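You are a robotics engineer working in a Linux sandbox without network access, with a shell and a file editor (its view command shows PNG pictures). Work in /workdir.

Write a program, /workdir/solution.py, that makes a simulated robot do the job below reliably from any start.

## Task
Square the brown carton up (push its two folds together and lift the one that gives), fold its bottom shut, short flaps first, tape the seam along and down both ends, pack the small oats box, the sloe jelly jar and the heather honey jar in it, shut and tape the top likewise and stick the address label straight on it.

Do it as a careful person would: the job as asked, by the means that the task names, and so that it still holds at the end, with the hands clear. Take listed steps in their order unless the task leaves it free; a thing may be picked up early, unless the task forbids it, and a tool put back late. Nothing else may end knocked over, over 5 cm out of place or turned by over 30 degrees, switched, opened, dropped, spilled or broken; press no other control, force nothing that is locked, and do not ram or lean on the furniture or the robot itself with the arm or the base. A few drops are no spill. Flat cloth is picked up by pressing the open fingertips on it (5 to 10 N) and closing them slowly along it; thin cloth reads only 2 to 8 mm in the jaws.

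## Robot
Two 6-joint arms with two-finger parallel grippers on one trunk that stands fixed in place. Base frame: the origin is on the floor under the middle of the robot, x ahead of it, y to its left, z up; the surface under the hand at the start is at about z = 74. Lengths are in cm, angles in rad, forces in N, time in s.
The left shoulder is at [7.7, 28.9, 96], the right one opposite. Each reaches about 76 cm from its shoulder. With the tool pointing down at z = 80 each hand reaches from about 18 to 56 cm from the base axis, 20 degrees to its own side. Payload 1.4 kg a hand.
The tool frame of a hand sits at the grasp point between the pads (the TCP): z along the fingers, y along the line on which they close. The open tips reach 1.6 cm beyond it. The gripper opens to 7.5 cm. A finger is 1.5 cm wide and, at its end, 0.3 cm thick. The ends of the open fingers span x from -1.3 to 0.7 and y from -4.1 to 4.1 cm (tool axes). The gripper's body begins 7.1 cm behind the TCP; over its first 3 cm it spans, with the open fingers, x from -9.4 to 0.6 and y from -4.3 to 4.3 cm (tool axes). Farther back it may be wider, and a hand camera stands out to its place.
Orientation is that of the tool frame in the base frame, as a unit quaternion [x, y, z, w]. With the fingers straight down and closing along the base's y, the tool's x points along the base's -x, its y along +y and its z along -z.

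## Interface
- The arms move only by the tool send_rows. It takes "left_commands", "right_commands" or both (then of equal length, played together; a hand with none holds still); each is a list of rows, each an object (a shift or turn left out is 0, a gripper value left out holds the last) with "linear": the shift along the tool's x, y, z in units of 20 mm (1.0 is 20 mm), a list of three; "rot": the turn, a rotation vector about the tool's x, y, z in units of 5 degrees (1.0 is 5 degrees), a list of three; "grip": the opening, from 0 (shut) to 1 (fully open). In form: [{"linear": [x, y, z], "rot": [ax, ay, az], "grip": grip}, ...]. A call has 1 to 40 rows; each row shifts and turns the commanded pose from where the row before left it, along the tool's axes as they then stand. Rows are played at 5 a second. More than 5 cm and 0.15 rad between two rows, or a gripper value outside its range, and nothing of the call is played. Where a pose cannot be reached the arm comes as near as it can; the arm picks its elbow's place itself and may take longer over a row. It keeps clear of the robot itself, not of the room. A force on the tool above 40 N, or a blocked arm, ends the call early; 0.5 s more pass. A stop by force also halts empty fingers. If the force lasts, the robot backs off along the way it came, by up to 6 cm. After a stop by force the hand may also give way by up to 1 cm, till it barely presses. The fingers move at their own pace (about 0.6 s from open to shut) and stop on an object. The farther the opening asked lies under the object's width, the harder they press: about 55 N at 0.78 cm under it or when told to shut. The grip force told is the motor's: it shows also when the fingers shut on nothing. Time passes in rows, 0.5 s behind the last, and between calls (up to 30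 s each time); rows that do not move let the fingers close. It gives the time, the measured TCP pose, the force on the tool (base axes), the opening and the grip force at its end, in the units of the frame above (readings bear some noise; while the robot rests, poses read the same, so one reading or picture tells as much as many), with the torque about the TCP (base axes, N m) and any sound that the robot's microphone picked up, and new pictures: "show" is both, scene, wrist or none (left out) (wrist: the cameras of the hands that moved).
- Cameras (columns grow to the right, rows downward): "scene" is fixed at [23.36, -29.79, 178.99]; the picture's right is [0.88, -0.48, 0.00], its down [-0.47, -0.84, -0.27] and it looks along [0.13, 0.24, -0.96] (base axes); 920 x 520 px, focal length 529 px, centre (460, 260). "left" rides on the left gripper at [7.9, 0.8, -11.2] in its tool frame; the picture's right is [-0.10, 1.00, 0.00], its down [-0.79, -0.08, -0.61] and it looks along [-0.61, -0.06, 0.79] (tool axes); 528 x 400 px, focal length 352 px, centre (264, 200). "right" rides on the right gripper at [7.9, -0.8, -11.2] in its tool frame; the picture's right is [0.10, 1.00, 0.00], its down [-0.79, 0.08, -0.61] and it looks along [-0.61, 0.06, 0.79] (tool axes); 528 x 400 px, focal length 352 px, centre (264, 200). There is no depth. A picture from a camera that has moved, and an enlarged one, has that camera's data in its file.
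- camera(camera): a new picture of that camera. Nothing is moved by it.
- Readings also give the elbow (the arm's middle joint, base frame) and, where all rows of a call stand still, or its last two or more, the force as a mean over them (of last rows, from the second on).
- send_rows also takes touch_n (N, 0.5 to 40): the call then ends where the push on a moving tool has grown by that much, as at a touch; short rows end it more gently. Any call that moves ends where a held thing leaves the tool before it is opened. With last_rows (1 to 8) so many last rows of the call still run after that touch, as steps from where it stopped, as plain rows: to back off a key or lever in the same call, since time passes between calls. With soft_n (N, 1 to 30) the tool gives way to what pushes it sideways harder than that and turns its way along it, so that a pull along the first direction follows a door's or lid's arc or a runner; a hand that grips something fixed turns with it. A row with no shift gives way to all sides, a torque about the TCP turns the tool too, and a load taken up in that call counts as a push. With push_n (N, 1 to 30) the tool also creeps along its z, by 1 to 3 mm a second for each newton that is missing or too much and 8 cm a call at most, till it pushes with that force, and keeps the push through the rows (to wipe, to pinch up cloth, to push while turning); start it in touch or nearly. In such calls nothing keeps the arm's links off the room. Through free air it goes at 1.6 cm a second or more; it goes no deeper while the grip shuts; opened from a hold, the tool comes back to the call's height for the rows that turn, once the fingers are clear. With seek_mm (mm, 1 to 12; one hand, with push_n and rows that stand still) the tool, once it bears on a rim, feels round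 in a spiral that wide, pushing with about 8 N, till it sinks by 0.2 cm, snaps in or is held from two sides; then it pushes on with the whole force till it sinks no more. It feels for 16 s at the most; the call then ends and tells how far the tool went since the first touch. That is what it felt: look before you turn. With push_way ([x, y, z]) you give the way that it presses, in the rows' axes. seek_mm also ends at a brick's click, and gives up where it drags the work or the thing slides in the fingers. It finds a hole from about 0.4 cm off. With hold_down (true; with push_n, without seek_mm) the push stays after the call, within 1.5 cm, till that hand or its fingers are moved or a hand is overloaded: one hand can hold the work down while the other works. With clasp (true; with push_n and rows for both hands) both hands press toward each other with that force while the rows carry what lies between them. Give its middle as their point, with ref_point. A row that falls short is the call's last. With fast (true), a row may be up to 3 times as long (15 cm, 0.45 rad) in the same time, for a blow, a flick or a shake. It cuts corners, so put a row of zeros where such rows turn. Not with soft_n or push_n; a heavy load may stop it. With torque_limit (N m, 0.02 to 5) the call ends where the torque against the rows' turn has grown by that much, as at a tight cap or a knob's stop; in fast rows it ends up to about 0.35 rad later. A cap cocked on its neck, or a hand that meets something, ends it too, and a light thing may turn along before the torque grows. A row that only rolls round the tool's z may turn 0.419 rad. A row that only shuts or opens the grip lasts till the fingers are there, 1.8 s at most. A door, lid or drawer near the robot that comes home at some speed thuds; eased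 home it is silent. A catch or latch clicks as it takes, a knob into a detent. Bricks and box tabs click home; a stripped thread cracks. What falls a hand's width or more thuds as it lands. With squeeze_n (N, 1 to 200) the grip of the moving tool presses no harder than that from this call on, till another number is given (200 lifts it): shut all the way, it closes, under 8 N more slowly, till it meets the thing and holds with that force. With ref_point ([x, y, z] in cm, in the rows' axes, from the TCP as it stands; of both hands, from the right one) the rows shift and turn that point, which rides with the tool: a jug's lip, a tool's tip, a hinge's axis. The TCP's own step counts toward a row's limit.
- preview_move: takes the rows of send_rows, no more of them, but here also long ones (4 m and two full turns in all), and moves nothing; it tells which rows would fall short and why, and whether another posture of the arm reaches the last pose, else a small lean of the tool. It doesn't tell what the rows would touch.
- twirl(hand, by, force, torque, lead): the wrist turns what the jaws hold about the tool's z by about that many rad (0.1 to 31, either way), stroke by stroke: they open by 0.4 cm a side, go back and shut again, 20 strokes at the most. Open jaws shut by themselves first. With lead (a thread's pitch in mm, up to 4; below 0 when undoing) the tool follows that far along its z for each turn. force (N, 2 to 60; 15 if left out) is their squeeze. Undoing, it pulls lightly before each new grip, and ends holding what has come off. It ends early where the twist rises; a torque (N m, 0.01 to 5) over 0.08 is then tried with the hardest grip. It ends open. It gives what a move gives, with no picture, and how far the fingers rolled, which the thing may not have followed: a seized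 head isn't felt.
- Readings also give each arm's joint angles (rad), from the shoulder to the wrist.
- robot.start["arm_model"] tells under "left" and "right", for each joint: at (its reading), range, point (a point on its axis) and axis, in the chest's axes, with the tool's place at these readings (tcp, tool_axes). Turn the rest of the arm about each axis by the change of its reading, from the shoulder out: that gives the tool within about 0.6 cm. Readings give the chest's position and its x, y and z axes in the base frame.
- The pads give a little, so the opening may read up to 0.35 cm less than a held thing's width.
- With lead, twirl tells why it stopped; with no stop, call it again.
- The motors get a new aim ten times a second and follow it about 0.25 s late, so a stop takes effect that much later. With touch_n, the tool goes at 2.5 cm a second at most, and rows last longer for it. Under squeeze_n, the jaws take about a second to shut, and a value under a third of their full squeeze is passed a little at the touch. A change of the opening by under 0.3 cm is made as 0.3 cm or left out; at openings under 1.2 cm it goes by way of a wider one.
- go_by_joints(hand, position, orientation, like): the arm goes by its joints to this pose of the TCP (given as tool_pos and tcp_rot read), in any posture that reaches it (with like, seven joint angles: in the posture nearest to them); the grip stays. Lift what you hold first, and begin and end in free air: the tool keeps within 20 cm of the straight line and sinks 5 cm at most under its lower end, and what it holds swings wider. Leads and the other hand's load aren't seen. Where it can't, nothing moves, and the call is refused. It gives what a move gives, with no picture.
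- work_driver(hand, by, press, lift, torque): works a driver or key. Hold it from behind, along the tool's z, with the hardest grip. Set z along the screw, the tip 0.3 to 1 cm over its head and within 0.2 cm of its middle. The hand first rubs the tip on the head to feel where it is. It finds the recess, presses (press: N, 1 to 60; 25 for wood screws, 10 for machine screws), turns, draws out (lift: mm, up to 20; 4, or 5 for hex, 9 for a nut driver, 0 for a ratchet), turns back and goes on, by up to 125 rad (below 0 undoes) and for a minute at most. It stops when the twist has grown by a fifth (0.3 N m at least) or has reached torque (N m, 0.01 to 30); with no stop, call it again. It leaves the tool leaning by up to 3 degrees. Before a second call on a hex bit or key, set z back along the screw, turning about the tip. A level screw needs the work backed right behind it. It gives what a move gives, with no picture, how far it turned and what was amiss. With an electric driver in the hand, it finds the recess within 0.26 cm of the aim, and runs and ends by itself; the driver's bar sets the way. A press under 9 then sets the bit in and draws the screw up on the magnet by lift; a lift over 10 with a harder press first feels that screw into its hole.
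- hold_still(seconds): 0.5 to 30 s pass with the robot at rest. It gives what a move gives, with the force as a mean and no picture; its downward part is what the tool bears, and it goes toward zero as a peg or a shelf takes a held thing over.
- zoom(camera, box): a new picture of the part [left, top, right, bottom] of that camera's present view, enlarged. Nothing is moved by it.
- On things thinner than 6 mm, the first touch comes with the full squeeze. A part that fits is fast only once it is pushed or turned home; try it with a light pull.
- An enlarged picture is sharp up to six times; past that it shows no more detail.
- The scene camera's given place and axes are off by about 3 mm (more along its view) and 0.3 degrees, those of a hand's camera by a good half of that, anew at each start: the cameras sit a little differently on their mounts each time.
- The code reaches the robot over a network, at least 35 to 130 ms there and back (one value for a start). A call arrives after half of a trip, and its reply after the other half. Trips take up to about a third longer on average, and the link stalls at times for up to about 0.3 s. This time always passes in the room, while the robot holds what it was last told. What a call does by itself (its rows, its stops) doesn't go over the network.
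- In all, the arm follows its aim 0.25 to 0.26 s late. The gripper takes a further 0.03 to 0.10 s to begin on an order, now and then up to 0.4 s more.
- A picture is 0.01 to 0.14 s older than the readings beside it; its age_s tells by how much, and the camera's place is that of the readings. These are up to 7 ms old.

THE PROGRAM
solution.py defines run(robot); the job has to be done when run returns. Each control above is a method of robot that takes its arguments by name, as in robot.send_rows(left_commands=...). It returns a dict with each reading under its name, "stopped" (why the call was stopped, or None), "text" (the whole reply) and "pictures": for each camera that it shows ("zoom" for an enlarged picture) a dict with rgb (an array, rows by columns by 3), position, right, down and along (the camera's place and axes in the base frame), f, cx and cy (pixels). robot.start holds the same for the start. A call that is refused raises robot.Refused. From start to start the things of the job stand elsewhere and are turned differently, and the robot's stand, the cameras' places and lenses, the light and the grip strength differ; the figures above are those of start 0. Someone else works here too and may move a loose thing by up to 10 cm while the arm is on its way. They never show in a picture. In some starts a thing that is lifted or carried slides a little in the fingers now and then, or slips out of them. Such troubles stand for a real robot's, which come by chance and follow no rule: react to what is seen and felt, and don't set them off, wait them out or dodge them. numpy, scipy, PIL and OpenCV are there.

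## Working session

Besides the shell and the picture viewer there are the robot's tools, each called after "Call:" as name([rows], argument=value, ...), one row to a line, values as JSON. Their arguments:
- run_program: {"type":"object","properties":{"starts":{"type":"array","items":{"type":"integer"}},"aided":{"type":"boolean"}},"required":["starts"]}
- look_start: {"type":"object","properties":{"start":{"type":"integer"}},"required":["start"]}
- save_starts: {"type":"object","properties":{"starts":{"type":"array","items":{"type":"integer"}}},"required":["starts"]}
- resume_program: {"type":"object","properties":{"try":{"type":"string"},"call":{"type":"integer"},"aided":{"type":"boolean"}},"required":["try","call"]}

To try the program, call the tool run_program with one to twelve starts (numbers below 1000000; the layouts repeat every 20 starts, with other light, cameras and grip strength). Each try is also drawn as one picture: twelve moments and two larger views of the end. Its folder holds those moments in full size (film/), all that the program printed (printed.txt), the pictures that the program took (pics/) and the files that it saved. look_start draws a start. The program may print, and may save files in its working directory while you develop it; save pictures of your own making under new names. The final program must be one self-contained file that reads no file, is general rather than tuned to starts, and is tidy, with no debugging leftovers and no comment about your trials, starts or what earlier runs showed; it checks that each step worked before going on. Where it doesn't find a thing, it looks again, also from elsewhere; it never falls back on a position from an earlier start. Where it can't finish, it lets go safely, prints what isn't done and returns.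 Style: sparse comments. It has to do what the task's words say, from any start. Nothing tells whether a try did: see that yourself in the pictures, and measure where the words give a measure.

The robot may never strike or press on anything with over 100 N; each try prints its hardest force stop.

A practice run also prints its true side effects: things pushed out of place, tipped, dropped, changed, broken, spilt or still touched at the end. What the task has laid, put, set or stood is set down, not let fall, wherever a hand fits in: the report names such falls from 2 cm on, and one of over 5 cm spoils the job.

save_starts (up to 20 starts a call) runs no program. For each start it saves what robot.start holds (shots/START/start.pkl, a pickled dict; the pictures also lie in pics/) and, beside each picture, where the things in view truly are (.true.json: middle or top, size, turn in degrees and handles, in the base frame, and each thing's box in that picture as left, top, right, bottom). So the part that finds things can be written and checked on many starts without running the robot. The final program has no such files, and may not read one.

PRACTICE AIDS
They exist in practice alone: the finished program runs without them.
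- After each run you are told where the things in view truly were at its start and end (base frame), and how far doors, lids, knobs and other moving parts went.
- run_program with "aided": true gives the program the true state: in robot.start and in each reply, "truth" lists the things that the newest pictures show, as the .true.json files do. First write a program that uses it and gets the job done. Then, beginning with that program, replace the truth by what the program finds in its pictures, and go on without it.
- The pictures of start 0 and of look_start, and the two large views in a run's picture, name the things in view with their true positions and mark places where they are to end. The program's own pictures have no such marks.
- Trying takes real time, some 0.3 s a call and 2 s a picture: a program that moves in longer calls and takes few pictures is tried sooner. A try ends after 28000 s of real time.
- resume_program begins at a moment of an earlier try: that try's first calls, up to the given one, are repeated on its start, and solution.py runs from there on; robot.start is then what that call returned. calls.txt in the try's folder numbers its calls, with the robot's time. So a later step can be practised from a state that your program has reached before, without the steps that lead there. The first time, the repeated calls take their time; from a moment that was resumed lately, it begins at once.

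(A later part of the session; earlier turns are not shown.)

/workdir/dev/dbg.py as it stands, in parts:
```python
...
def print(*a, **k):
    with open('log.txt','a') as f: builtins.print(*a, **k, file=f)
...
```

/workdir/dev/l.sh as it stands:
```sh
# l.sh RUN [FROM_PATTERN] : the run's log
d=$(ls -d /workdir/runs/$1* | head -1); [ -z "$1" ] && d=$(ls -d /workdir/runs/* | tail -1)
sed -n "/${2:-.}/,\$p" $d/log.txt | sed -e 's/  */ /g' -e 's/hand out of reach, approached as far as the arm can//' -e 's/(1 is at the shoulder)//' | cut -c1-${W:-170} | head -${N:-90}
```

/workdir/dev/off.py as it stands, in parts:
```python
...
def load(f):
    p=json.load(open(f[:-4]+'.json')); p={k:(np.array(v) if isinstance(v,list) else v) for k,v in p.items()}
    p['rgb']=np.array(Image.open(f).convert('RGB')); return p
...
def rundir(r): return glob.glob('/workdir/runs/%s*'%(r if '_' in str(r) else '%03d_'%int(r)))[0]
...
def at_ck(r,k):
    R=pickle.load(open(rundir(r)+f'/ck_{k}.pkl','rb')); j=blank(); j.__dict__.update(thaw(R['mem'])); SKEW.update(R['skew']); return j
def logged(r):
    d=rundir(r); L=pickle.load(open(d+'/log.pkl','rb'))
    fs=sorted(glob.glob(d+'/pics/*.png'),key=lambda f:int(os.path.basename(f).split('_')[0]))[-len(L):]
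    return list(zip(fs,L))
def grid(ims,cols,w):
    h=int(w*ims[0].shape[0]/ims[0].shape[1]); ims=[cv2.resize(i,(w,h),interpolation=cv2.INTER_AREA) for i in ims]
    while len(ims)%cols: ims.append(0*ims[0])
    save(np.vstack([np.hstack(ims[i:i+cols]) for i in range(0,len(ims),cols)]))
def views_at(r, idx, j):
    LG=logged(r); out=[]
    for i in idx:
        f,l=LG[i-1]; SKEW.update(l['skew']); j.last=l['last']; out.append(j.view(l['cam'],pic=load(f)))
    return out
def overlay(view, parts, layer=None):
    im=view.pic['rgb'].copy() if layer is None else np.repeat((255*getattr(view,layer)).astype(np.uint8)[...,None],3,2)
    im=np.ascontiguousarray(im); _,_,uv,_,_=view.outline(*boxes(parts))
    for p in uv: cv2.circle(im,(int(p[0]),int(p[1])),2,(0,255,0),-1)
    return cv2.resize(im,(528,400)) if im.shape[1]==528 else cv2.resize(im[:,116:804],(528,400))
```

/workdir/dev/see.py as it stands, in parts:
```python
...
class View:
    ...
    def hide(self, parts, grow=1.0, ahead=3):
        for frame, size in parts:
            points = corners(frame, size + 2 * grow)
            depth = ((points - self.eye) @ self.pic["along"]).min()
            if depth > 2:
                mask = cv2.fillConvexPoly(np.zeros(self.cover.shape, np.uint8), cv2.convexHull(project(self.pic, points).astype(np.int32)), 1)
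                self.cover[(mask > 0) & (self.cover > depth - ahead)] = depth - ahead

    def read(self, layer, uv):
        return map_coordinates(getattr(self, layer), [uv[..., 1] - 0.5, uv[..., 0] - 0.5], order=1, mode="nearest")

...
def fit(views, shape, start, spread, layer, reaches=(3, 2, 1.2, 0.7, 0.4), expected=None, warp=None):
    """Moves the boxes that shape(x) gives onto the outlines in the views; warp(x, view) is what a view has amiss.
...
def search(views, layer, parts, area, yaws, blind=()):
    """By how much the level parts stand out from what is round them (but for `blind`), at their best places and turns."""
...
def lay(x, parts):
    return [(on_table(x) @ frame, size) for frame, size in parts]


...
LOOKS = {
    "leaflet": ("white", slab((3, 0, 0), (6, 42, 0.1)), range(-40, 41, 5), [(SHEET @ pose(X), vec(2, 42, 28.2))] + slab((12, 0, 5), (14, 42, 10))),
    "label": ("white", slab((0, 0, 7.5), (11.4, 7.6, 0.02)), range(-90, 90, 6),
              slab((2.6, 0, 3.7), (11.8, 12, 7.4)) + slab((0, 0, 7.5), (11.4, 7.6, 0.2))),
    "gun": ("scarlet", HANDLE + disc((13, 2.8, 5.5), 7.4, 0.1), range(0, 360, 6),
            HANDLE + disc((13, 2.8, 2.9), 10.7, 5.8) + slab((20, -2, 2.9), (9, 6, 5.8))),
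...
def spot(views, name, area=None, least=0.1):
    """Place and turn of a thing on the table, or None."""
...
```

View /workdir/pics/z.jpg

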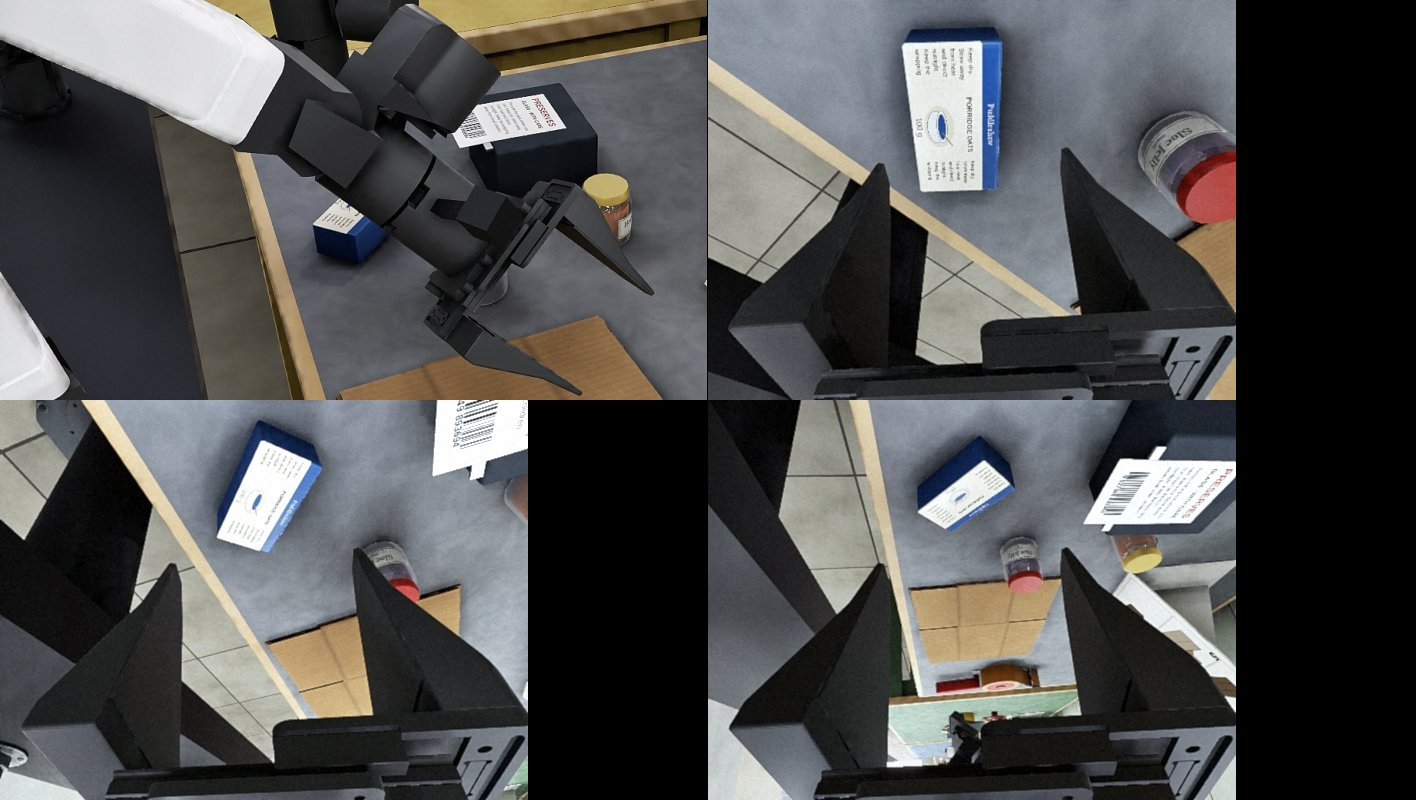

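```bash
cd /workdir/dev; sed -n 1,119p see.py; cat off.py
```

```text
# ---------------------------------------------------------------- seeing

def ramp(value, low, high):
    return np.clip((value - low) / (high - low), 0, 1)


def pixels(pic, step=1):
    v, u = np.mgrid[0:pic["rgb"].shape[0]:step, 0:pic["rgb"].shape[1]:step]
    return np.stack([u, v], -1) + 0.5


def table_top(pic):
    """Log colours of the pixels where the table must be."""
    uv = pixels(pic, 3)
    x, y, _ = np.moveaxis(on_level(pic, uv, TABLE), -1, 0)
    log = np.log(cv2.blur(pic["rgb"].astype(np.float32), (5, 5))[::3, ::3] + 1)
    return log[(x > 30) & (x < 78) & (y > -70) & (y < 35) & (ray(pic, uv)[..., 2] < 0) & (log[..., 1] > 4.1) & (log[..., 1] < 5.3)]


def table_colour(pics):
    log = np.vstack([table_top(pic) for pic in pics])
    warm = log[:, 0] - log[:, 2]
    return np.median(log[warm < np.percentile(warm, 20) + 0.1], 0)


def corners(frame, size):
    return apply(frame, vec(*itertools.product((-0.5, 0.5), repeat=3)) * size)


class View:
    """A picture with its colours measured against the table's, and how far each pixel sees before the robot hides it."""

    def __init__(self, pic, grey, hiding):
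        self.pic, self.eye = pic, pic["position"]
        top = table_top(pic) - grey
        plain = top[np.ptp(top, axis=1) < 0.1, 1]
        grey = grey + (np.median(plain) if len(plain) > 1500 else 0)
        log = np.log(cv2.GaussianBlur(pic["rgb"].astype(np.float32), (0, 0), 0.8) / np.exp(grey).astype(np.float32) + 0.05)
        light, red, yellow = log[..., 1], log[..., 0] - log[..., 1], log[..., 1] - log[..., 2]
        self.light, self.warm, self.brown = light, red + yellow, ramp(red + yellow, 0.12, 0.55)
        self.scarlet = ramp(red - 0.6 * yellow, 0.3, 0.7)
        self.gold = ramp(yellow - 1.5 * red, 0.05, 0.3) * ramp(light, -0.1, 0.15) * ramp(yellow, 0.15, 0.35)
        self.white = ramp(light, 0.2, 0.45) * ramp(red + yellow, 0.4, 0.2)
        seam = np.ones((2 * max(2, round(pic["f"] / 300)) + 1,) * 2, np.uint8)
        self.packet = cv2.morphologyEx(np.maximum(self.white, ramp(-red - yellow, 0.35, 0.7)), cv2.MORPH_CLOSE, seam)
        self.rim = np.maximum(self.white, self.brown)
        self.cover = np.full(light.shape, 999, np.float32)
        depths = (hiding[:, :3] - self.eye) @ pic["along"]
        for (*centre, r), depth in sorted(zip(hiding.tolist(), depths), key=lambda ball: -ball[1]):
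            if depth > r + 1:
                wide = pic["f"] * r * np.linalg.norm(centre - self.eye) / depth ** 2
                cv2.circle(self.cover, project(pic, centre).astype(int).tolist(), int(wide + 1), float(depth - r), -1)

    def hide(self, parts, grow=1.0, ahead=3):
        for frame, size in parts:
            points = corners(frame, size + 2 * grow)
            depth = ((points - self.eye) @ self.pic["along"]).min()
            if depth > 2:
                mask = cv2.fillConvexPoly(np.zeros(self.cover.shape, np.uint8), cv2.convexHull(project(self.pic, points).astype(np.int32)), 1)
                self.cover[(mask > 0) & (self.cover > depth - ahead)] = depth - ahead

    def read(self, layer, uv):
        return map_coordinates(getattr(self, layer), [uv[..., 1] - 0.5, uv[..., 0] - 0.5], order=1, mode="nearest")

    def clear(self, uv, depth, border=3):
        """Whether these pixels are in the picture and show what lies at that depth."""
        within = np.clip(uv, border, vec(*self.cover.shape[::-1]) - border)
        return (within == uv).all(-1) & (depth > 4) & (self.cover[within[..., 1].astype(int), within[..., 0].astype(int)] > depth)

    def cast(self, uv, frames, sizes):
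        """Depth of the first box behind each pixel, and which it is (-1: none)."""
        d = ray(self.pic, uv) @ frames[:, :3, :3] + 1e-9
        o = np.einsum("nj,njk->nk", self.eye - frames[:, :3, 3], frames[:, :3, :3])[:, None]
        middle, half = -o / d, sizes[:, None] / 2 / np.abs(d)
        near, far = (middle - half).max(-1), (middle + half).min(-1)
        depth = np.where((near < far) & (near > 0), near, np.inf)
        return depth.min(0), np.where(np.isfinite(depth.min(0)), depth.argmin(0), -1)

    def outline(self, frames, sizes):
        """Places on the boxes' common outline: box, place on it, pixel, outward normal and pixels to a cm."""
        box, local, way = [], [], []
        for i, size in enumerate(sizes):
            for k in np.flatnonzero(size > 1):
                for signs in itertools.product((-0.5, 0.5), repeat=2):
                    for s in (np.arange(n := int(size[k] / 1.2)) + 0.5) / n - 0.5:
                        box.append(i), local.append((*signs[:k], s, *signs[k:]) * size), way.append(frames[i, :3, k])
        box, local = np.array(box), np.array(local)
        p = placed(frames[box], local)
        depth = np.maximum((p - self.eye) @ self.pic["along"], 1)
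        uv, scale = project(self.pic, p), self.pic["f"] / depth
        normal = (project(self.pic, p + 0.1 * np.array(way)) - uv) @ vec((0, 1), (-1, 0))
        length = np.linalg.norm(normal, axis=1)
        normal /= length[:, None] + 1e-9
        empty = lambda cm, keep: self.cast((uv + cm * scale[:, None] * normal)[keep], frames, sizes)[1] < 0
        keep = np.flatnonzero((length > 0.03 * scale) & self.clear(uv, depth))
        one, other = empty(0.03, keep), empty(-0.03, keep)
        normal[keep[other]] *= -1
        keep = keep[one != other]
        keep = keep[empty(0.6, keep)]
        keep = keep[~empty(-0.5, keep)]
        return box[keep], local[keep], uv[keep], normal[keep], scale[keep]

    def steps(self, layer, uv, normal, scale, reach):
        """How far out, in cm, the layer steps down best, and by how much."""
        cm = np.linspace(-reach - 0.5, reach + 0.5, 61)
        along = uv[:, None] + (scale[:, None] * cm)[..., None] * normal[:, None]
        n = max(2, round(0.45 / (cm[1] - cm[0])))
        taper = np.arange(n, 0, -1) / (n * (n + 1) / 2)
        fall = correlate1d(self.read(layer, along), np.r_[taper[::-1], 0, -taper], axis=1, mode="nearest")
        best = (fall - 0.3 * (cm / (reach + 0.5)) ** 2).argmax(1).clip(1, 59)
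        a, b, c = (fall[np.arange(len(uv)), best + k] for k in (-1, 0, 1))
        return cm[best] + (cm[1] - cm[0]) * np.clip((c - a) / (2 * np.maximum(2 * b - a - c, 1e-3)), -1, 1), b


def placed(frames, local):
    return np.einsum("nij,nj->ni", frames[:, :3, :3], local) + frames[:, :3, 3]

import glob,os,sys,pickle,time,json
SRC='kin rig body job see s_look s_open s_flaps s_carry s_tape s_pack s_label s_job dbg'.split()
exec(''.join(open(f'/workdir/dev/{f}.py').read() for f in SRC)); print=say
from PIL import Image
def load(f):
    p=json.load(open(f[:-4]+'.json')); p={k:(np.array(v) if isinstance(v,list) else v) for k,v in p.items()}
    p['rgb']=np.array(Image.open(f).convert('RGB')); return p
def save(im,name='z'): Image.fromarray(im).save(f'/workdir/pics/{name}.jpg',quality=88)
def rundir(r): return glob.glob('/workdir/runs/%s*'%(r if '_' in str(r) else '%03d_'%int(r)))[0]
def blank():
    j=Job.__new__(Job); j.things,j.places,j.held,j.missed={}, {}, dict.fromkeys(SIDE),[]; j.load,j.weight={h:() for h in SIDE},{h:() for h in SIDE}; return j
def layout(n):
    tr,edge,end=pickle.load(open('/workdir/dev/layouts.pkl','rb'))[n]
    j=blank(); j.edge,j.end=edge,end
    for k,x in tr.items():
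        if k=='flat': j.carton=lying(x,x[2],rad(2))
        else: j.note(k,x)
    return j
def at_ck(r,k):
    R=pickle.load(open(rundir(r)+f'/ck_{k}.pkl','rb')); j=blank(); j.__dict__.update(thaw(R['mem'])); SKEW.update(R['skew']); return j
def logged(r):
    d=rundir(r); L=pickle.load(open(d+'/log.pkl','rb'))
    fs=sorted(glob.glob(d+'/pics/*.png'),key=lambda f:int(os.path.basename(f).split('_')[0]))[-len(L):]
    return list(zip(fs,L))
def grid(ims,cols,w):
    h=int(w*ims[0].shape[0]/ims[0].shape[1]); ims=[cv2.resize(i,(w,h),interpolation=cv2.INTER_AREA) for i in ims]
    while len(ims)%cols: ims.append(0*ims[0])
    save(np.vstack([np.hstack(ims[i:i+cols]) for i in range(0,len(ims),cols)]))
def views_at(r, idx, j):
    LG=logged(r); out=[]
    for i in idx:
        f,l=LG[i-1]; SKEW.update(l['skew']); j.last=l['last']; out.append(j.view(l['cam'],pic=load(f)))
    return out
def overlay(view, parts, layer=None):
    im=view.pic['rgb'].copy() if layer is None else np.repeat((255*getattr(view,layer)).astype(np.uint8)[...,None],3,2)
    im=np.ascontiguousarray(im); _,_,uv,_,_=view.outline(*boxes(parts))
    for p in uv: cv2.circle(im,(int(p[0]),int(p[1])),2,(0,255,0),-1)
    return cv2.resize(im,(528,400)) if im.shape[1]==528 else cv2.resize(im[:,116:804],(528,400))
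```

```bash
cd /workdir/dev; cat > t11.py <<'E'
exec(open('off.py').read())
r='143_start113'; j=at_ck(r,1); LG=logged(r)
print(len(LG),[ (i+1,l['cam']) for i,(f,l) in enumerate(LG)][-12:])
class R: pass
j.robot=R(); j.scene=load(rundir(r)+'/pics/000_scene.png')
ims=[]
for idx in ([25,26],[27,28],[29,30,31],[32,33,34]):
    vs=views_at(r,idx,j)
    for view in vs:
        view.hide([part for other, x in j.places.items() if other != 'oats' for part in lay(x, LOOKS[other][3])], 0)
    near=j.places['oats']
    print(idx,spot(vs,'oats',[(c-14,c+14) for c in near[:2]]),spot.all, [ (round(s,2),x) for s,x in search(vs,'packet',LOOKS['oats'][1],[(c-14,c+14) for c in near[:2]],range(0,180,10))])
    for v in vs[:2]: ims.append(overlay(v,lay(near,LOOKS['oats'][1]),'packet'))
grid(ims,4,400)
E
python3 t11.py
```

```text
32 [(21, 'left'), (22, 'right'), (23, 'scene'), (24, 'left'), (25, 'scene'), (26, 'left'), (27, 'scene'), (28, 'left'), (29, 'right'), (30, 'scene'), (31, 'left'), (32, 'right')]
[25, 26] None [(0.48, array([33.51, 13.54,  0.91])), (0.2, array([31.36, 13.33,  2.37])), (0.23, array([33.62, 13.6 ,  0.97])), (0.04, array([35.97, 14.4 ,  2.65])), (0.06, array([31.88,  9.69,  1.34])), (0.06, array([33.81, 11.18,  2.99]))] [(0.83, array([33.36, 13.31,  0.87])), (0.43, array([35.86, 16.81,  1.05])), (0.38, array([31.86,  9.31,  1.4 ]))]
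[27, 28] None [(0.45, array([33.54, 13.64,  0.94])), (0.18, array([34.04, 11.48,  2.6 ])), (0.09, array([36.43, 13.67,  2.41])), (0.24, array([33.72, 13.76,  4.01])), (0.08, array([31.52,  8.96,  1.41])), (0.07, array([33.97, 11.36,  2.96]))] [(0.74, array([33.36, 13.31,  1.05])), (0.41, array([36.86, 14.81,  2.44])), (0.39, array([31.86,  9.31,  1.4 ]))]
[29, 30, 31] None [(0.32, array([33.72, 13.82,  1.05])), (0.23, array([34.28, 12.65,  2.88])), (0.08, array([33.67, 16.87,  2.23])), (0.17, array([33.7 , 13.78,  3.85]))] [(0.72, array([33.36, 13.31,  1.22])), (0.37, array([34.36, 16.81,  2.09])), (0.32, array([31.86,  9.31,  1.57]))]Traceback (most recent call last):
  File "/workdir/dev/t11.py", line 8, in <module>
    vs=views_at(r,idx,j)
  File "<string>", line 32, in views_at
IndexError: list index out of range
```

View /workdir/pics/z.jpg

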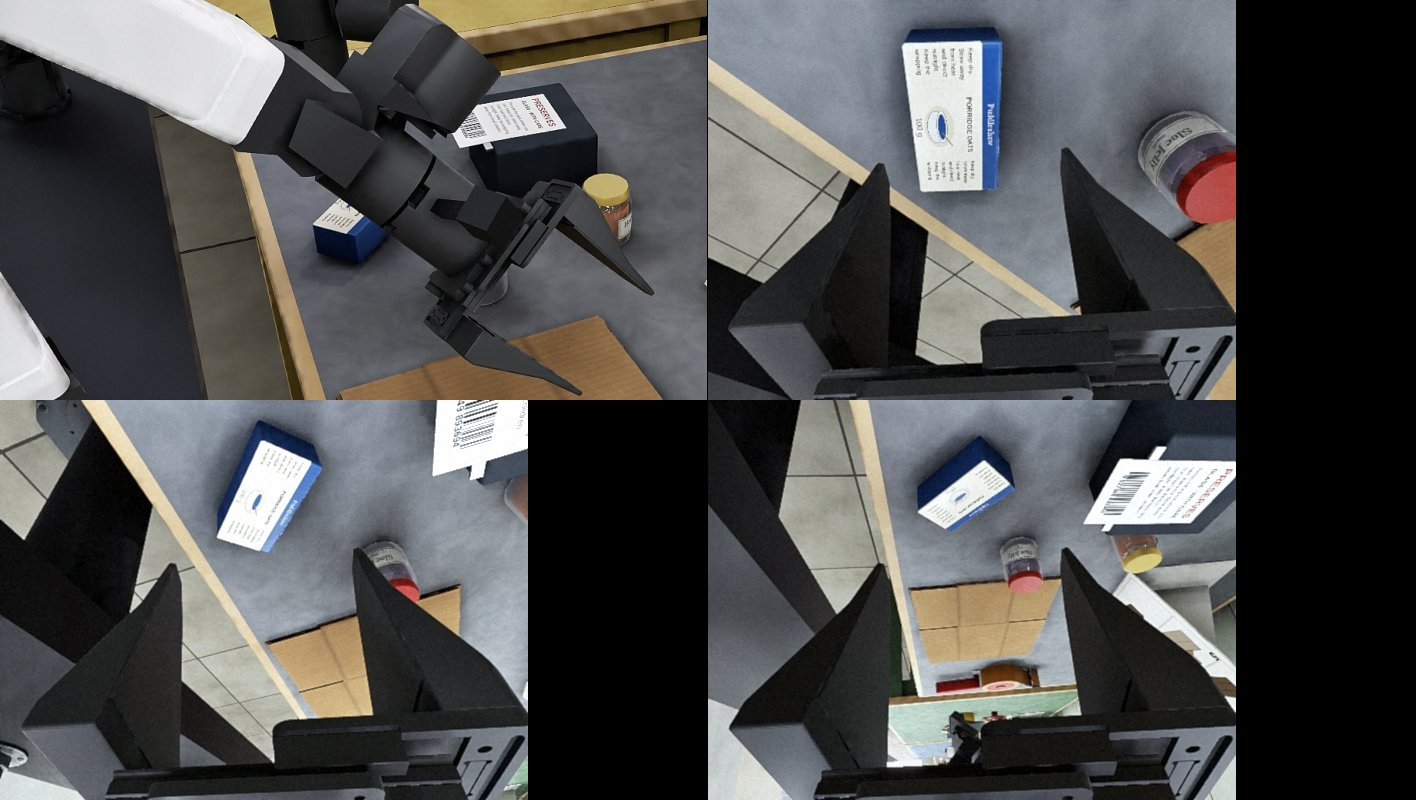

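```bash
cd /workdir/dev; cat > t11.py <<'E'
exec(open('off.py').read())
r='143_start113'; j=at_ck(r,1); LG=logged(r)
class R: pass
j.robot=R(); j.scene=load(rundir(r)+'/pics/000_scene.png')
ims=[]
for idx in ([23,24],[25,26],[27,28,29],[30,31,32]):
    vs=views_at(r,idx,j)
    for view in vs:
        view.hide([part for other, x in j.places.items() if other != 'oats' for part in lay(x, LOOKS[other][3])], 0)
    near=j.places['oats']
    x,d,s=fit(vs,lambda x: lay(x,LOOKS['oats'][1]),near,(2,2,0.2),'packet',(2,2,1.2,0.7,0.4)); print(idx,x,d.round(3),s)
    for v in vs[:2]: ims.append(overlay(v,lay(x,LOOKS['oats'][1]),'packet'))
grid(ims,4,400)
E
python3 t11.py; grep -n "ck 14" -A30 ../runs/143_start101/log.txt | cut -c1-170
```

```text
[23, 24] [33.73 13.54  0.92] [0.23 0.25 0.06] 0.5833333
[25, 26] [33.55 13.56  0.92] [0.2  0.22 0.06] 0.5714286
[27, 28, 29] [33.64 13.71  0.9 ] [0.17 0.22 0.06] 0.6214306
[30, 31, 32] [33.86 13.68  0.86] [0.16 0.21 0.07] 0.604563
231:-- ck 14 call 466 real 986
232-== pack ('honey',) t683
233-   take honey 1.9
234-   ! tight way 0.5 ('left', 'reach:1.2')
235-   found honey k0 0.52 true[26.5  9.5 77.1] yaw-51.0 tilt0 err[-0.7 -0.2] 0
236-   [696.5] gripped | l [25.3 10.  79.1] e[ 0.2 -0.1  0.2] r0.9 F[0 0 1] w5.06
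237-   ! tight way 0.5 ('left', 'reach:1.5')
238-   ! stop 708.7 stopped in row 5 (left hand): the held thing left the tool; the commanded pose is now the measured one []
239-   ~ ['heard: thud']
240-   AMISS stopped in row 5 (left hand): the held thing left the tool; the commanded pose is now the measured o
241-== pack ('honey',) t716
242-   take honey -0.0
243-FAILED the honey was not found again
```

View /workdir/pics/z.jpg

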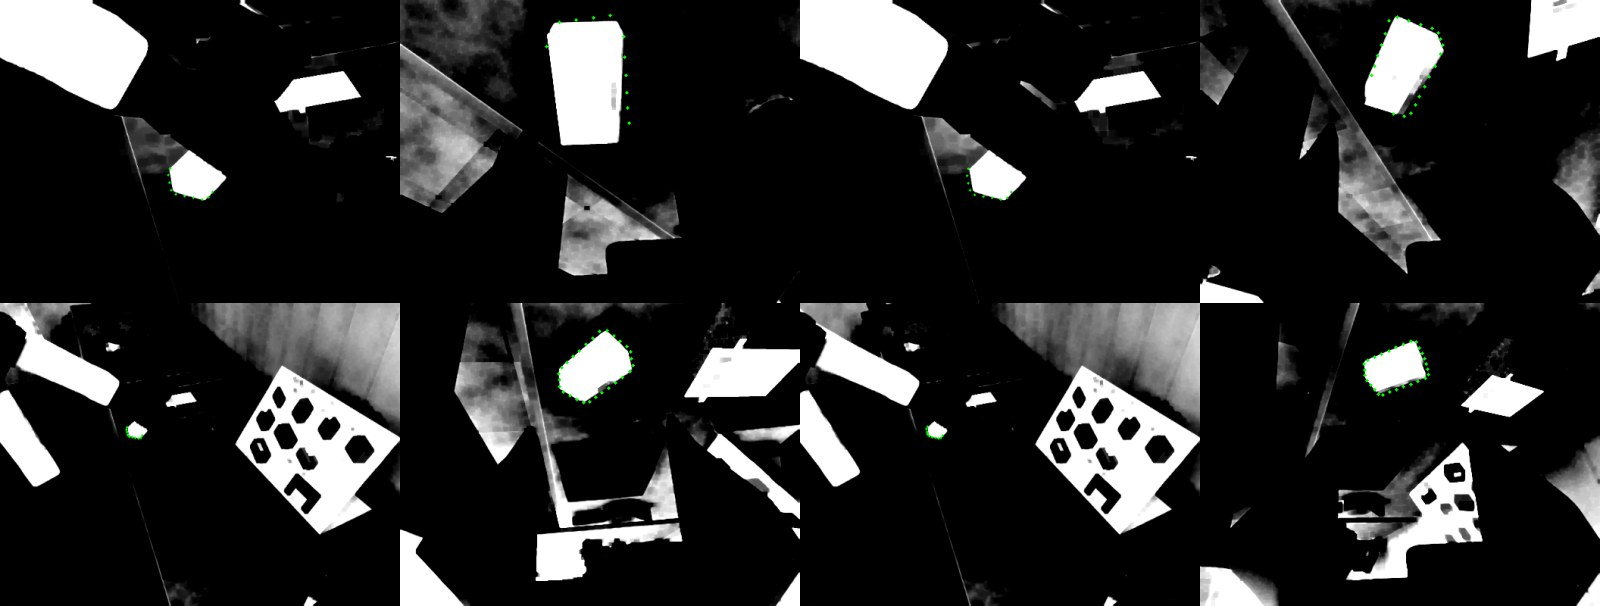

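```bash
cd /workdir/runs; python3 - <<'E'
import glob,re
for f in sorted(glob.glob('*/log.txt')):
    L=open(f).read().split('\n'); last=None; take=None; n=0
    for i,l in enumerate(L):
        m=re.search(r'\[([\d.]+)\] gripped',l)
        if m: last=float(m.group(1)); n+=1
        m=re.search(r'take (\w+)',l)
        if m: take=m.group(1)
        m=re.search(r'! stop ([\d.]+) stopped in (row \d+).*left the tool',l)
        if m and last and int(f[:3])>=115:
            nxt=[x.strip()[:90] for x in L[i+1:i+9] if 'found' in x or 'thud' in x][:2]
            print(f[:13],take,'grip#',n,'dt %.1f'%(float(m.group(1))-last),m.group(2),nxt)
E
ls -d 1[234]?_* | wc -l
```

```text
117_start46/l oats grip# 4 dt 2.9 row 5 ['found oats k0 0.63 true[33.9 32.3 75.8] yaw76.0 tilt0 err[ 0.8 -0.6] 1', 'found oats k0 0.53 true[31.6 34.2 75.8] yaw76.0 tilt0 err[ 0.1 -0. ] 1']
117_start46/l oats grip# 6 dt 2.4 row 5 []
117_start50/l gun grip# 4 dt 107.4 row 15 []
117_start54/l gun grip# 3 dt 4.1 row 4 ['found gun k0 0.57 true[ 46.9 -62.8  76.9] yaw32.0 tilt0 err[ 0.3 -0.2] 0']
125_start61/l oats grip# 1 dt 107.2 row 8 []
125_start61/l oats grip# 1 dt 143.5 row 11 []
125_start71/l sloe grip# 3 dt 119.6 row 10 []
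125_start76/l oats grip# 2 dt 82.7 row 6 []
137_start84/l oats grip# 3 dt 256.9 row 9 []
140_start80/l oats grip# 4 dt 2.5 row 5 ['found oats k0 0.52 true[27.2 16.7 75.8] yaw50.0 tilt0 err[-0.1  0.1] -1']
140_start81/l gun grip# 7 dt 6.4 row 17 ["~ ['heard: thud']"]
140_start84/l oats grip# 3 dt 2.2 row 5 ['found oats k1 0.57 true[21.7 12.3 75.8] yaw-64.0 tilt0 err[0.5 0.6] 1', 'found sloe k0 0.29 true[34.3 12.1 77.1] yaw-179.0 tilt0 err[0.3 0.5] -0']
140_start84/l oats grip# 3 dt 2.7 row 1 ['found oats k1 0.57 true[21.7 12.3 75.8] yaw-64.0 tilt0 err[0.5 0.6] 1', 'found sloe k0 0.29 true[34.3 12.1 77.1] yaw-179.0 tilt0 err[0.3 0.5] -0']
140_start86/l gun grip# 3 dt 39.2 row 25 ["~ ['heard: thud']", 'found gun k0 0.40 true[ 32.7 -51.5  76.9] yaw-19.0 tilt0 err[-0.4 -0.6] -1']
140_start86/l honey grip# 7 dt 1.9 row 5 ['found honey k0 0.49 true[23.  15.7 77.1] yaw-41.0 tilt0 err[-0.6  0.3] 0']
143_start101/ honey grip# 6 dt 12.2 row 5 ["~ ['heard: thud']", 'FAILED the honey was not found again']
143_start102/ sloe grip# 1 dt 2.0 row 5 ['found oats k0 0.35 true[28.6 32.1 75.8] yaw-26.0 tilt0 err[-0.   0.2] -0', 'found sloe k1 0.49 true[28.3 20.5 77.1] yaw89.0 tilt0 err[-0.1  0.1] -0']
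143_start105/ sloe grip# 6 dt 2.9 row 5 ['found sloe k0 0.28 true[32.8 28.1 77.1] yaw-121.0 tilt0 err[-0.9 -0. ] -0']
143_start116/ oats grip# 3 dt 3.2 row 1 ['found oats k1 0.54 true[52.2  2.7 75.8] yaw43.0 tilt0 err[0.2 0.4] 2', 'found sloe k1 0.48 true[38.  19.3 77.1] yaw-92.0 tilt0 err[ 0.1 -0. ] -0']
143_start116/ gun grip# 5 dt 2.8 row 7 []
143_start117/ gun grip# 4 dt 3.8 row 4 []
72
```

```bash
cd /workdir/dev; N=75 W=175 ./l.sh 143_start112 "^-- ck 5"; cat s_tape.py
```

```text
-- ck 5 call 190 real 338
== shut_short () t259
 look#92 slr [0.59] d0.14 o[ 42. -13.1 86.6] yaw-74 th89 err[-1. 0.4] 0 th3 flaps -1 1 0 1 / 1 -1 6 -3
 rake right 0.4 0.0
 pinch left 1.1
 look#95 slr [0.67] d0.15 o[ 42. -13.1 86.6] yaw-74 th89 err[-1. 0.] 0 th-1 flaps -1 1 0 1 / 2 -1 6 -2
 look#98 slr [0.62] d0.14 o[ 42.9 -13. 86.6] yaw-70 th89 err[-1. 0.1] 0 th-1 flaps -1 1 -0 1 / 1 -1 6 -2
 rake right 0.6 0.0
 look#101 slr [0.81] d0.11 o[ 42.9 -13. 86.6] yaw-70 th89 err[-1. 0.2] 0 th-2 flaps -1 1 -0 1 / 1 -1 6 -3
 lag 0 1.8 -0.2 [-0.5 0.8]
 lag 0 0.6 -0.5 [-0.6 0.7]
 lag 1 -0.3 -0.6 [-0.5 0.5]
 lag 2 -0.7 -0.6 [-0.4 0.5]
 lag 3 -0.8 -0.5 [-0.3 0.8]
 lag 4 -1.7 -0.2 [-0.2 1.1]
 lag 5 -1.7 0.1 [0.4 0.4]
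 look#104 slr [0.73] d0.13 o[ 43.5 -12.8 86.6] yaw-68 th87 err[-0.7 0.3] 1 th5 flaps -2 1 -1 91 / -2 2 4 86
 rake left 0.5 0.4
 pinch front 2.0
 look#107 slr [0.68] d0.20 o[ 43.5 -12.8 86.6] yaw-68 th87 err[-0.6 0.2] 2 th3 flaps -2 1 -1 91 / -3 2 4 87
 look#110 slr [0.69] d0.21 o[ 43.5 -12.8 86.6] yaw-69 th87 err[-0.6 0.3] 0 th1 flaps -1 1 -1 91 / -3 2 4 87
 look#113 slr [0.82] d0.16 o[ 43.5 -12.8 86.6] yaw-69 th87 err[-0.9 0.2] 0 th-1 flaps -1 1 -1 91 / -1 1 4 86
 lag 0 1.0 -0.2 [-0.1 0.1]
 lag 0 0.3 -0.1 [-0.1 0.1]
 lag 1 0.4 0.2 [-0.1 0.1]
 lag 2 -0.1 0.4 [-0.1 0. ]
 lag 3 -0.1 0.7 [ 0.1 -0.1]
 lag 4 -1.5 0.9 [ 0.2 -0.4]
 lag 5 -1.2 0.5 [ 0.8 -0.7]
 look#116 slr [0.59] d0.14 o[ 44. -13.1 86.6] yaw-69 th87 err[-1. 0.1] 0 th4 flaps -1 1 87 91 / 3 -1 86 88
-- ck 6 call 249 real 437
== shut_long () t318
 back 2.0
 front 2.0
 plough 22 -1.1 -0.2 [-0.8 -0.4] 0.0
 plough 42 -1.5 0.4 [-0.8 -0.4] 0.0
 plough 58 -0.7 0.1 [-1. -0.5] 0.0
 plough 74 -1.7 0.1 [-1. -0.5] 0.0
 plough 90 -0.9 0.5 [-0.7 -0.5] 0.0
 plough 91 -0.9 -0.4 [-0.6 -0.5] 0.0
 hook 30 -0.5 [0. 0.6 0.7] [0.1 0.1] 0.0
 hook 50 -0.3 [-0.3 0.5 0.6] [0. 0.1] 0.0
 ! stop 339.7 out of reach ["right : row 1 (row 1: the arm can't take that pose from this posture; short by 0.0 cm and 0.052 rad"]
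 hook 48 -1.5 [0.7 0.7 1.2] [-0.3 -0.2] 0.0
 hook 61 -0.6 [0.1 0.5 0.5] [-0.3 -0.2] 0.0
 hook 74 0.5 [-0.6 0.4 -0.3] [-0.3 -0.2] 0.0
 hook 86 0.0 [-2.4 0.2 0.4] [-0.3 -0.2] 0.0
 hook 91 -0.3 [-2.3 0.4 0.6] [-0.3 -0.2] 0.0
 hold 2.0
 held shut [ 0.1 -0.59 0.43]
 look#119 slr [0.21] d1.16 o[ 40.5 -14.3 86.7] yaw-88 th89 err[1.3 1.3] 22 th5 flaps 90 21 91 91 / 90 90 90 90
 look#122 slr [0.21] d0.93 o[ 40.5 -14.3 86.7] yaw-88 th89 err[1. 0.9] 21 th6 flaps 90 21 91 91 / 90 90 90 90
 wide search 0.335922 0.19476598190325373
 look#128 slr [0.29] d0.25 o[ 40.5 -14.3 86.7] yaw-88 th89 err[-0.5 0.3] 3 th5 flaps 90 21 91 91 / 90 90 90 90
 AMISS the carton is not where or as it should be
== shut_long () t366
 look#131 slr [0.17 0.19 0.2 0.21 0.21 0.18 0.21 0.19 0.19] d0.28 o[ 40.5 -14.5 86.4] yaw-90 th89 err[0.1 0.5] 13 th8 flaps 53 15 88 91 / 92 13 89 85
 look#134 slr [0.17 0.18 0.2 0.2 0.19 0.18 0.19 0.19 0.19] d0.17 o[ 40.5 -14.5 86.4] yaw-90 th89 err[3.3 2.5] 36 th-1 flaps 53 15 88 91 / 18 88 88 92
 wide search 0.44777203 0.15576602777744553
 look#140 slr [0.45] d0.19 o[ 40.5 -14.5 86.4] yaw-90 th89 err[-0.9 0.3] 2 th5 flaps 53 15 88 91 / 53 19 90 85
 back 2.0
 front 2.0
 plough 58 -4.1 -1.5 [-1.7 -0. ] 0.0
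 plough 74 -3.5 -1.7 [-1.7 -0. ] 0.0
 plough 90 -1.7 -2.0 [-1.5 -0.1] 0.0
 plough 91 -1.3 -2.9 [-1.3 -0.2] 0.0
 hook 30 -0.9 [1. 0.1 0.1] [ 0. -0.] 0.0
 hook 50 -0.4 [ 0.5 -0.2 0.1] [ 0.1 -0.1] 0.0
 ! stop 396.1 out of reach ["right : row 1 (row 1: the arm can't take that pose from this posture; short by 0.0 cm and 0.052 rad"]
 hook 48 -1.0 [ 0.5 -0. 1. ] [-0.1 -0.2] 0.0
 hook 61 -0.4 [-0. -0. 0.5] [-0.1 -0.2] 0.0
 hook 74 0.1 [-0.5 0. 0.2] [-0.1 -0.2] 0.0
 hook 86 -0.3 [-0.5 0.1 0.4] [-0.2 -0.2] 0.0
 hook 91 -0.1 [-0.1 0. 0.1] [-0.2 -0.2] 0.0
 hold 0.7


# ---------------------------------------------------------------- taping

def gun_at(p, way, slope):
    """The gun with its roller at p; its handle leans by `slope` the way that it goes."""
    u, v = -Z * math.cos(rad(slope)) - way * math.sin(rad(slope)), Z * math.sin(rad(slope)) - way * math.cos(rad(slope))
    return tip(p, np.column_stack([u, v, np.cross(u, v)]), ROLLER)


class Taper(Carrier):
    cradle = None

    def wielding(self, gun, force=0 * Z):
        hold = self.held["right"][1]
        roller = apply(inv(hold), ROLLER)
        return self.bearing("right", ease("right", gun @ hold, roller), (force, roller))

    def take_gun(self):
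        """Where the wrist can't turn as far as the handle lies, the jaws turn the gun the rest of the way."""
        about = lambda k: pose(GRIP[:3, 3], turn(Z, rad(k)) @ GRIP[:3, :3])
        self.take("right", "gun", [(abs(k) / 12, about(k)) for k in range(0, 29, 4)], GRIP)
        found = self.taken @ inv(GRIP)
        if self.cradle is None or gap(found, self.cradle)[0] > 2.5:
            self.cradle = found

    def put_gun(self):
        self.put("right", (*self.cradle[:2, 3], azimuth(self.cradle[:3, 0])))

    def roll(self, *steps, mend=0.3):
        """Takes the roller through (along, up, slope, force along, force up) steps."""
        c = self.carton
        self.go("right", [self.wielding(gun_at(c.o + a * c.a + u * c.u + self.aside * c.b, -c.a, slope), fa * c.a + fu * c.u) for a, u, slope, fa, fu in steps], speed=4)
        roller = apply(inv(c.T) @ self.at("right") @ inv(self.held["right"][1]), ROLLER)
        self.aside = np.clip(self.aside - mend * roller[1], -1.5, 1.5)
        self.report_gun(roller)  #D
        return roller

    def stroke(self):
        """Tapes up the right end and along the seam, while the left hand holds the carton till the tape does.
        Pressed against the end, the roller runs over the corner by itself; the left hand leans against it, or the carton would tip."""
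        c, top, end = self.carton, HINGE["front"] + BOARD + WHEEL, LONG + BOARD + WHEEL
        low, self.aside = top - WHEEL - (5.8 if c.o[2] > TABLE + 9 else 5.3), 0.0
        self.travel(right=ease("right", gun_at(c.o + (end + 6) * c.a + low * c.u, -c.a, -8) @ self.held["right"][1]))
        slid = self.check_hold("right")
        if slid is None or slid > 3.5:
            raise Amiss("the gun has slipped in the jaws")
        self.carton = self.glance(loose=1.0, bend=0.02) or c
        roller = self.roll((end + 2, low, -8, 0, 0), mend=0.6)
        if math.dist(roller, (end + 2, 0, low)) > 4:
            raise Amiss("the gun is caught")
        low += np.clip(low - roller[2], 0, 0.8)
        self.go("left", pushing("left", self.pressing, 3.5 * c.a - HOLD * Z), speed=6)
        wall = self.roll((end, low, -8, -5, 0), (end, top - 2.4, -8, -5, 0.5))[0]
        for up in np.arange(top - 1.6, top + 3, 0.7):
            along, _, height = self.roll((end, up, -6, -4.2, 0.5))
            if along < wall - 1.0 and height > top - 1.5:
                break
        top = np.clip(height, top - 1.2, top + 0.4)
        self.roll((min(along, 10), top, -3, -1, -5), (4, top, 5, -1, -6))
        self.lift_off("left")
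        self.park("left")
        self.roll((-8, top, 5, -0.3, -6))
        self.roll((-8, top + 4, 3, 0, 0), (-8, top + 12, 0, 0, 0))

    def taped(self):
        """Whether tape lies down the right end and along the top."""
        c, top = self.carton, HINGE["front"] + BOARD
        views, found = self.views_of(c.o + 5 * c.a, 36), []
        for normal, places in ((c.a, [(LONG + BOARD, top - d) for d in (1, 2, 3)]), (c.u, [(a, top) for a in range(-5, 10, 2)])):
            for a, u in places:
                points = c.o + a * c.a + u * c.u + np.outer((-1.2, 1.2, -5, 5), c.b)
                steps = []
                for view in views:
                    uv, facing = project(view.pic, points), unit(view.eye - points[0]) @ normal
                    if facing > 0.18 and view.clear(uv, (points - view.eye) @ view.pic["along"]).all():
                        warm, gloss = (view.read(layer, uv) @ (0.5, 0.5, -0.5, -0.5) for layer in ("warm", "light"))
                        steps.append(abs(warm) + max(0, gloss))
                found.append(max(steps, default=np.nan))
        print('   tape', np.round(found, 1))  #D
        return np.sum(np.less(found[:3], 0.13)) < 2 and np.sum(np.less(found[3:], 0.13)) < 2


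# ---------------------------------------------------------------- turning the carton

SLIGHT = 0.3


def spinning_hands(carton, spot, by, blocks):
    """Two fingertips that turn the carton from opposite walls as they take it to the spot. For a slight turn they clasp it."""
    states = [carton.but(pose(carton.o + s * (vec(*spot[:2], carton.o[2]) - carton.o), turn(Z, s * by) @ carton.T[:3, :3])) for s in np.linspace(0, 1, 7)]
    plans = []
    for walls in itertools.permutations(HINGE, 2):
        if ACROSS[walls[0]] != walls[1]:
            continue
        rooms, ways = [], {}
        for hand, name in zip(SIDE, walls):
            variants = []
            for roll, tilt, lean in itertools.product((1, -1), (0.2, 0.45, 0.7), (0, 0.45, -0.45)):
                way = []
                for c in states:
                    middle, _, inward, half = c.wall(name)
                    along = np.cross(inward, Z)
                    p = middle + (abs(by) > SLIGHT) * math.copysign(half - 2, by) * along + 2.8 * Z - BOARD * inward
                    way.append((touching(p, axes(tilt * inward + lean * along - Z, x=roll * along), inward), inward))
                cramped = max(0, 1.2 - margin(hand, way[0][0], worked=carton.blocks()))
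                variants.append((tilt + abs(lean) + cramped, [T for T, _ in way[::2]], way))
            room, (cost, _, ways[hand]) = pick(hand, variants, blocks)
            rooms.append(room - cost)
        rooms += [between(balls("left", A), balls("right", B)) - 1.5 for (A, _), (B, _) in zip(*ways.values())]
        plans.append((min(rooms), ways, states[-1]))
    return max(plans, key=lambda plan: plan[0])


def tumbled(carton, spot, s):
    """The carton part of the way through a quarter turn that takes its top away from the robot and its middle to the spot."""
    local = apply(inv(carton.T), carton.cloud()[:, :3])
    middle = (local.min(0) + local.max(0)) / 2
    yaw = turn(Z, s * wrap(FACING - azimuth(carton.a)))
    at = (1 - s) * apply(carton.T, middle) + s * vec(*spot, 0)
    c = carton.but(tip(at, yaw @ turn(carton.a, -s * math.pi / 2) @ carton.T[:3, :3], middle))
    return c.but(pose((TABLE + BOARD / 2 - c.cloud()[:, 2].min()) * Z) @ c.T)


def clasping_hands(carton, spot, blocks):
    """Fingertips on the end walls, which hold only with their broad edge. They turn with the carton as far as they can."""
    parts = np.linspace(0, 1, 7)
    states, pivot = [tumbled(carton, spot, s) for s in parts], (0, -1.5, -1.2) if carton.u[2] > 0.5 else (0, 0, 2.4)
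    plans = []
    for sweep in (90, 75, 60):
        rooms, ways = [], {}
        for hand in SIDE:
            variants = []
            for slope, first, roll in itertools.product((47, 41, 55), range(10, 86, 10), (1, -1)):
                way = []
                for c, s in zip(states, parts):
                    inward, down = SIDE[hand] * c.a, turn(c.a, rad(first - min(sweep, 90 * s))) @ -Z
                    R = axes(math.cos(rad(slope)) * inward + math.sin(rad(slope)) * down, x=roll * np.cross(inward, down))
                    way.append(touching(apply(c.T, pivot) - (LONG + BOARD) * inward, R, inward))
                cramped = max(0, 1.6 - min(margin(hand, way[k], worked=states[k].blocks()) for k in (0, 6)))
                variants.append((abs(slope - 49) / 20 + abs(first - sweep / 2) / 150 + cramped, way, way))
            room, (cost, _, ways[hand]) = pick(hand, variants, blocks, 2.5)
            rooms.append(room - cost)
        plans.append((min(rooms) + sweep / 25, ways, states))
        print('   clasp', sweep, np.round(rooms, 1))  #D
        if min(rooms) > 1.4:
            break
    return max(plans, key=lambda plan: plan[0])[1:]


class Turner(Taper):
    def tumble(self, spot):
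        ways, states = clasping_hands(self.carton, spot, self.around())
        off = lambda h, k, up=0: ease(h, pose(up * Z - 2.5 * SIDE[h] * states[k].a) @ ways[h][k])
        hold = lambda h, k, up, lift: pushing(h, ease(h, backed(ways[h][k], 0, up)), 9 * SIDE[h] * states[k].a + lift * Z)
        self.approach(**{h: off(h, 0, 2) for h in SIDE}, grips=SHUT)
        self.move(**{h: [off(h, 0), ways[h][0], hold(h, 0, 0, 0)] for h in SIDE}, speed=7)
        if PEEK: self.peek()  #D
        self.maybe = [states[-1], self.carton]
        self.move(**{h: [hold(h, k, 1.6, 0.7) for k in range(6)] for h in SIDE}, speed=8, spin=0.4)
        if PEEK: self.peek()  #D
        self.move(**{h: hold(h, 6, -0.6, -1) for h in SIDE}, speed=5)
        if PEEK: self.peek()  #D
        self.move(**{h: [backed(ways[h][6], 0, -0.3), off(h, 6), off(h, 6, 3)] for h in SIDE}, speed=7)
        self.carton = states[-1]
        self.park()

    def spin(self, spot, by):
        """Turns the carton by this angle, or by the part of it that the hands have room for."""
        plans = []
        for part in (1, 0.75, 0.55, 0.35):
            plans.append((*spinning_hands(self.carton, spot, part * by, self.around()), 0.8 if abs(part * by) > SLIGHT else 6.0))
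            if plans[-1][0] > 0.3 or abs(part * by) <= SLIGHT:
                break
        room, ways, after, squeeze = max(plans, key=lambda plan: plan[0])
        print('   spin', round(deg(by)), part, round(room, 1))  #D
        self.approach(**{h: ease(h, pose(4 * Z - 2 * way[0][1]) @ way[0][0]) for h, way in ways.items()}, grips=SHUT)
        self.move(**{h: [pose(-2 * way[0][1]) @ way[0][0]] + [pushing(h, T, squeeze * inward) for T, inward in way] for h, way in ways.items()}, speed=8)
        self.move(**{h: [way[-1][0]] + [ease(h, pose(up * Z - 2.5 * way[-1][1]) @ way[-1][0]) for up in (0, 5)] for h, way in ways.items()}, speed=10)
        self.look(after, loose=3.0, bend=0.02)
```

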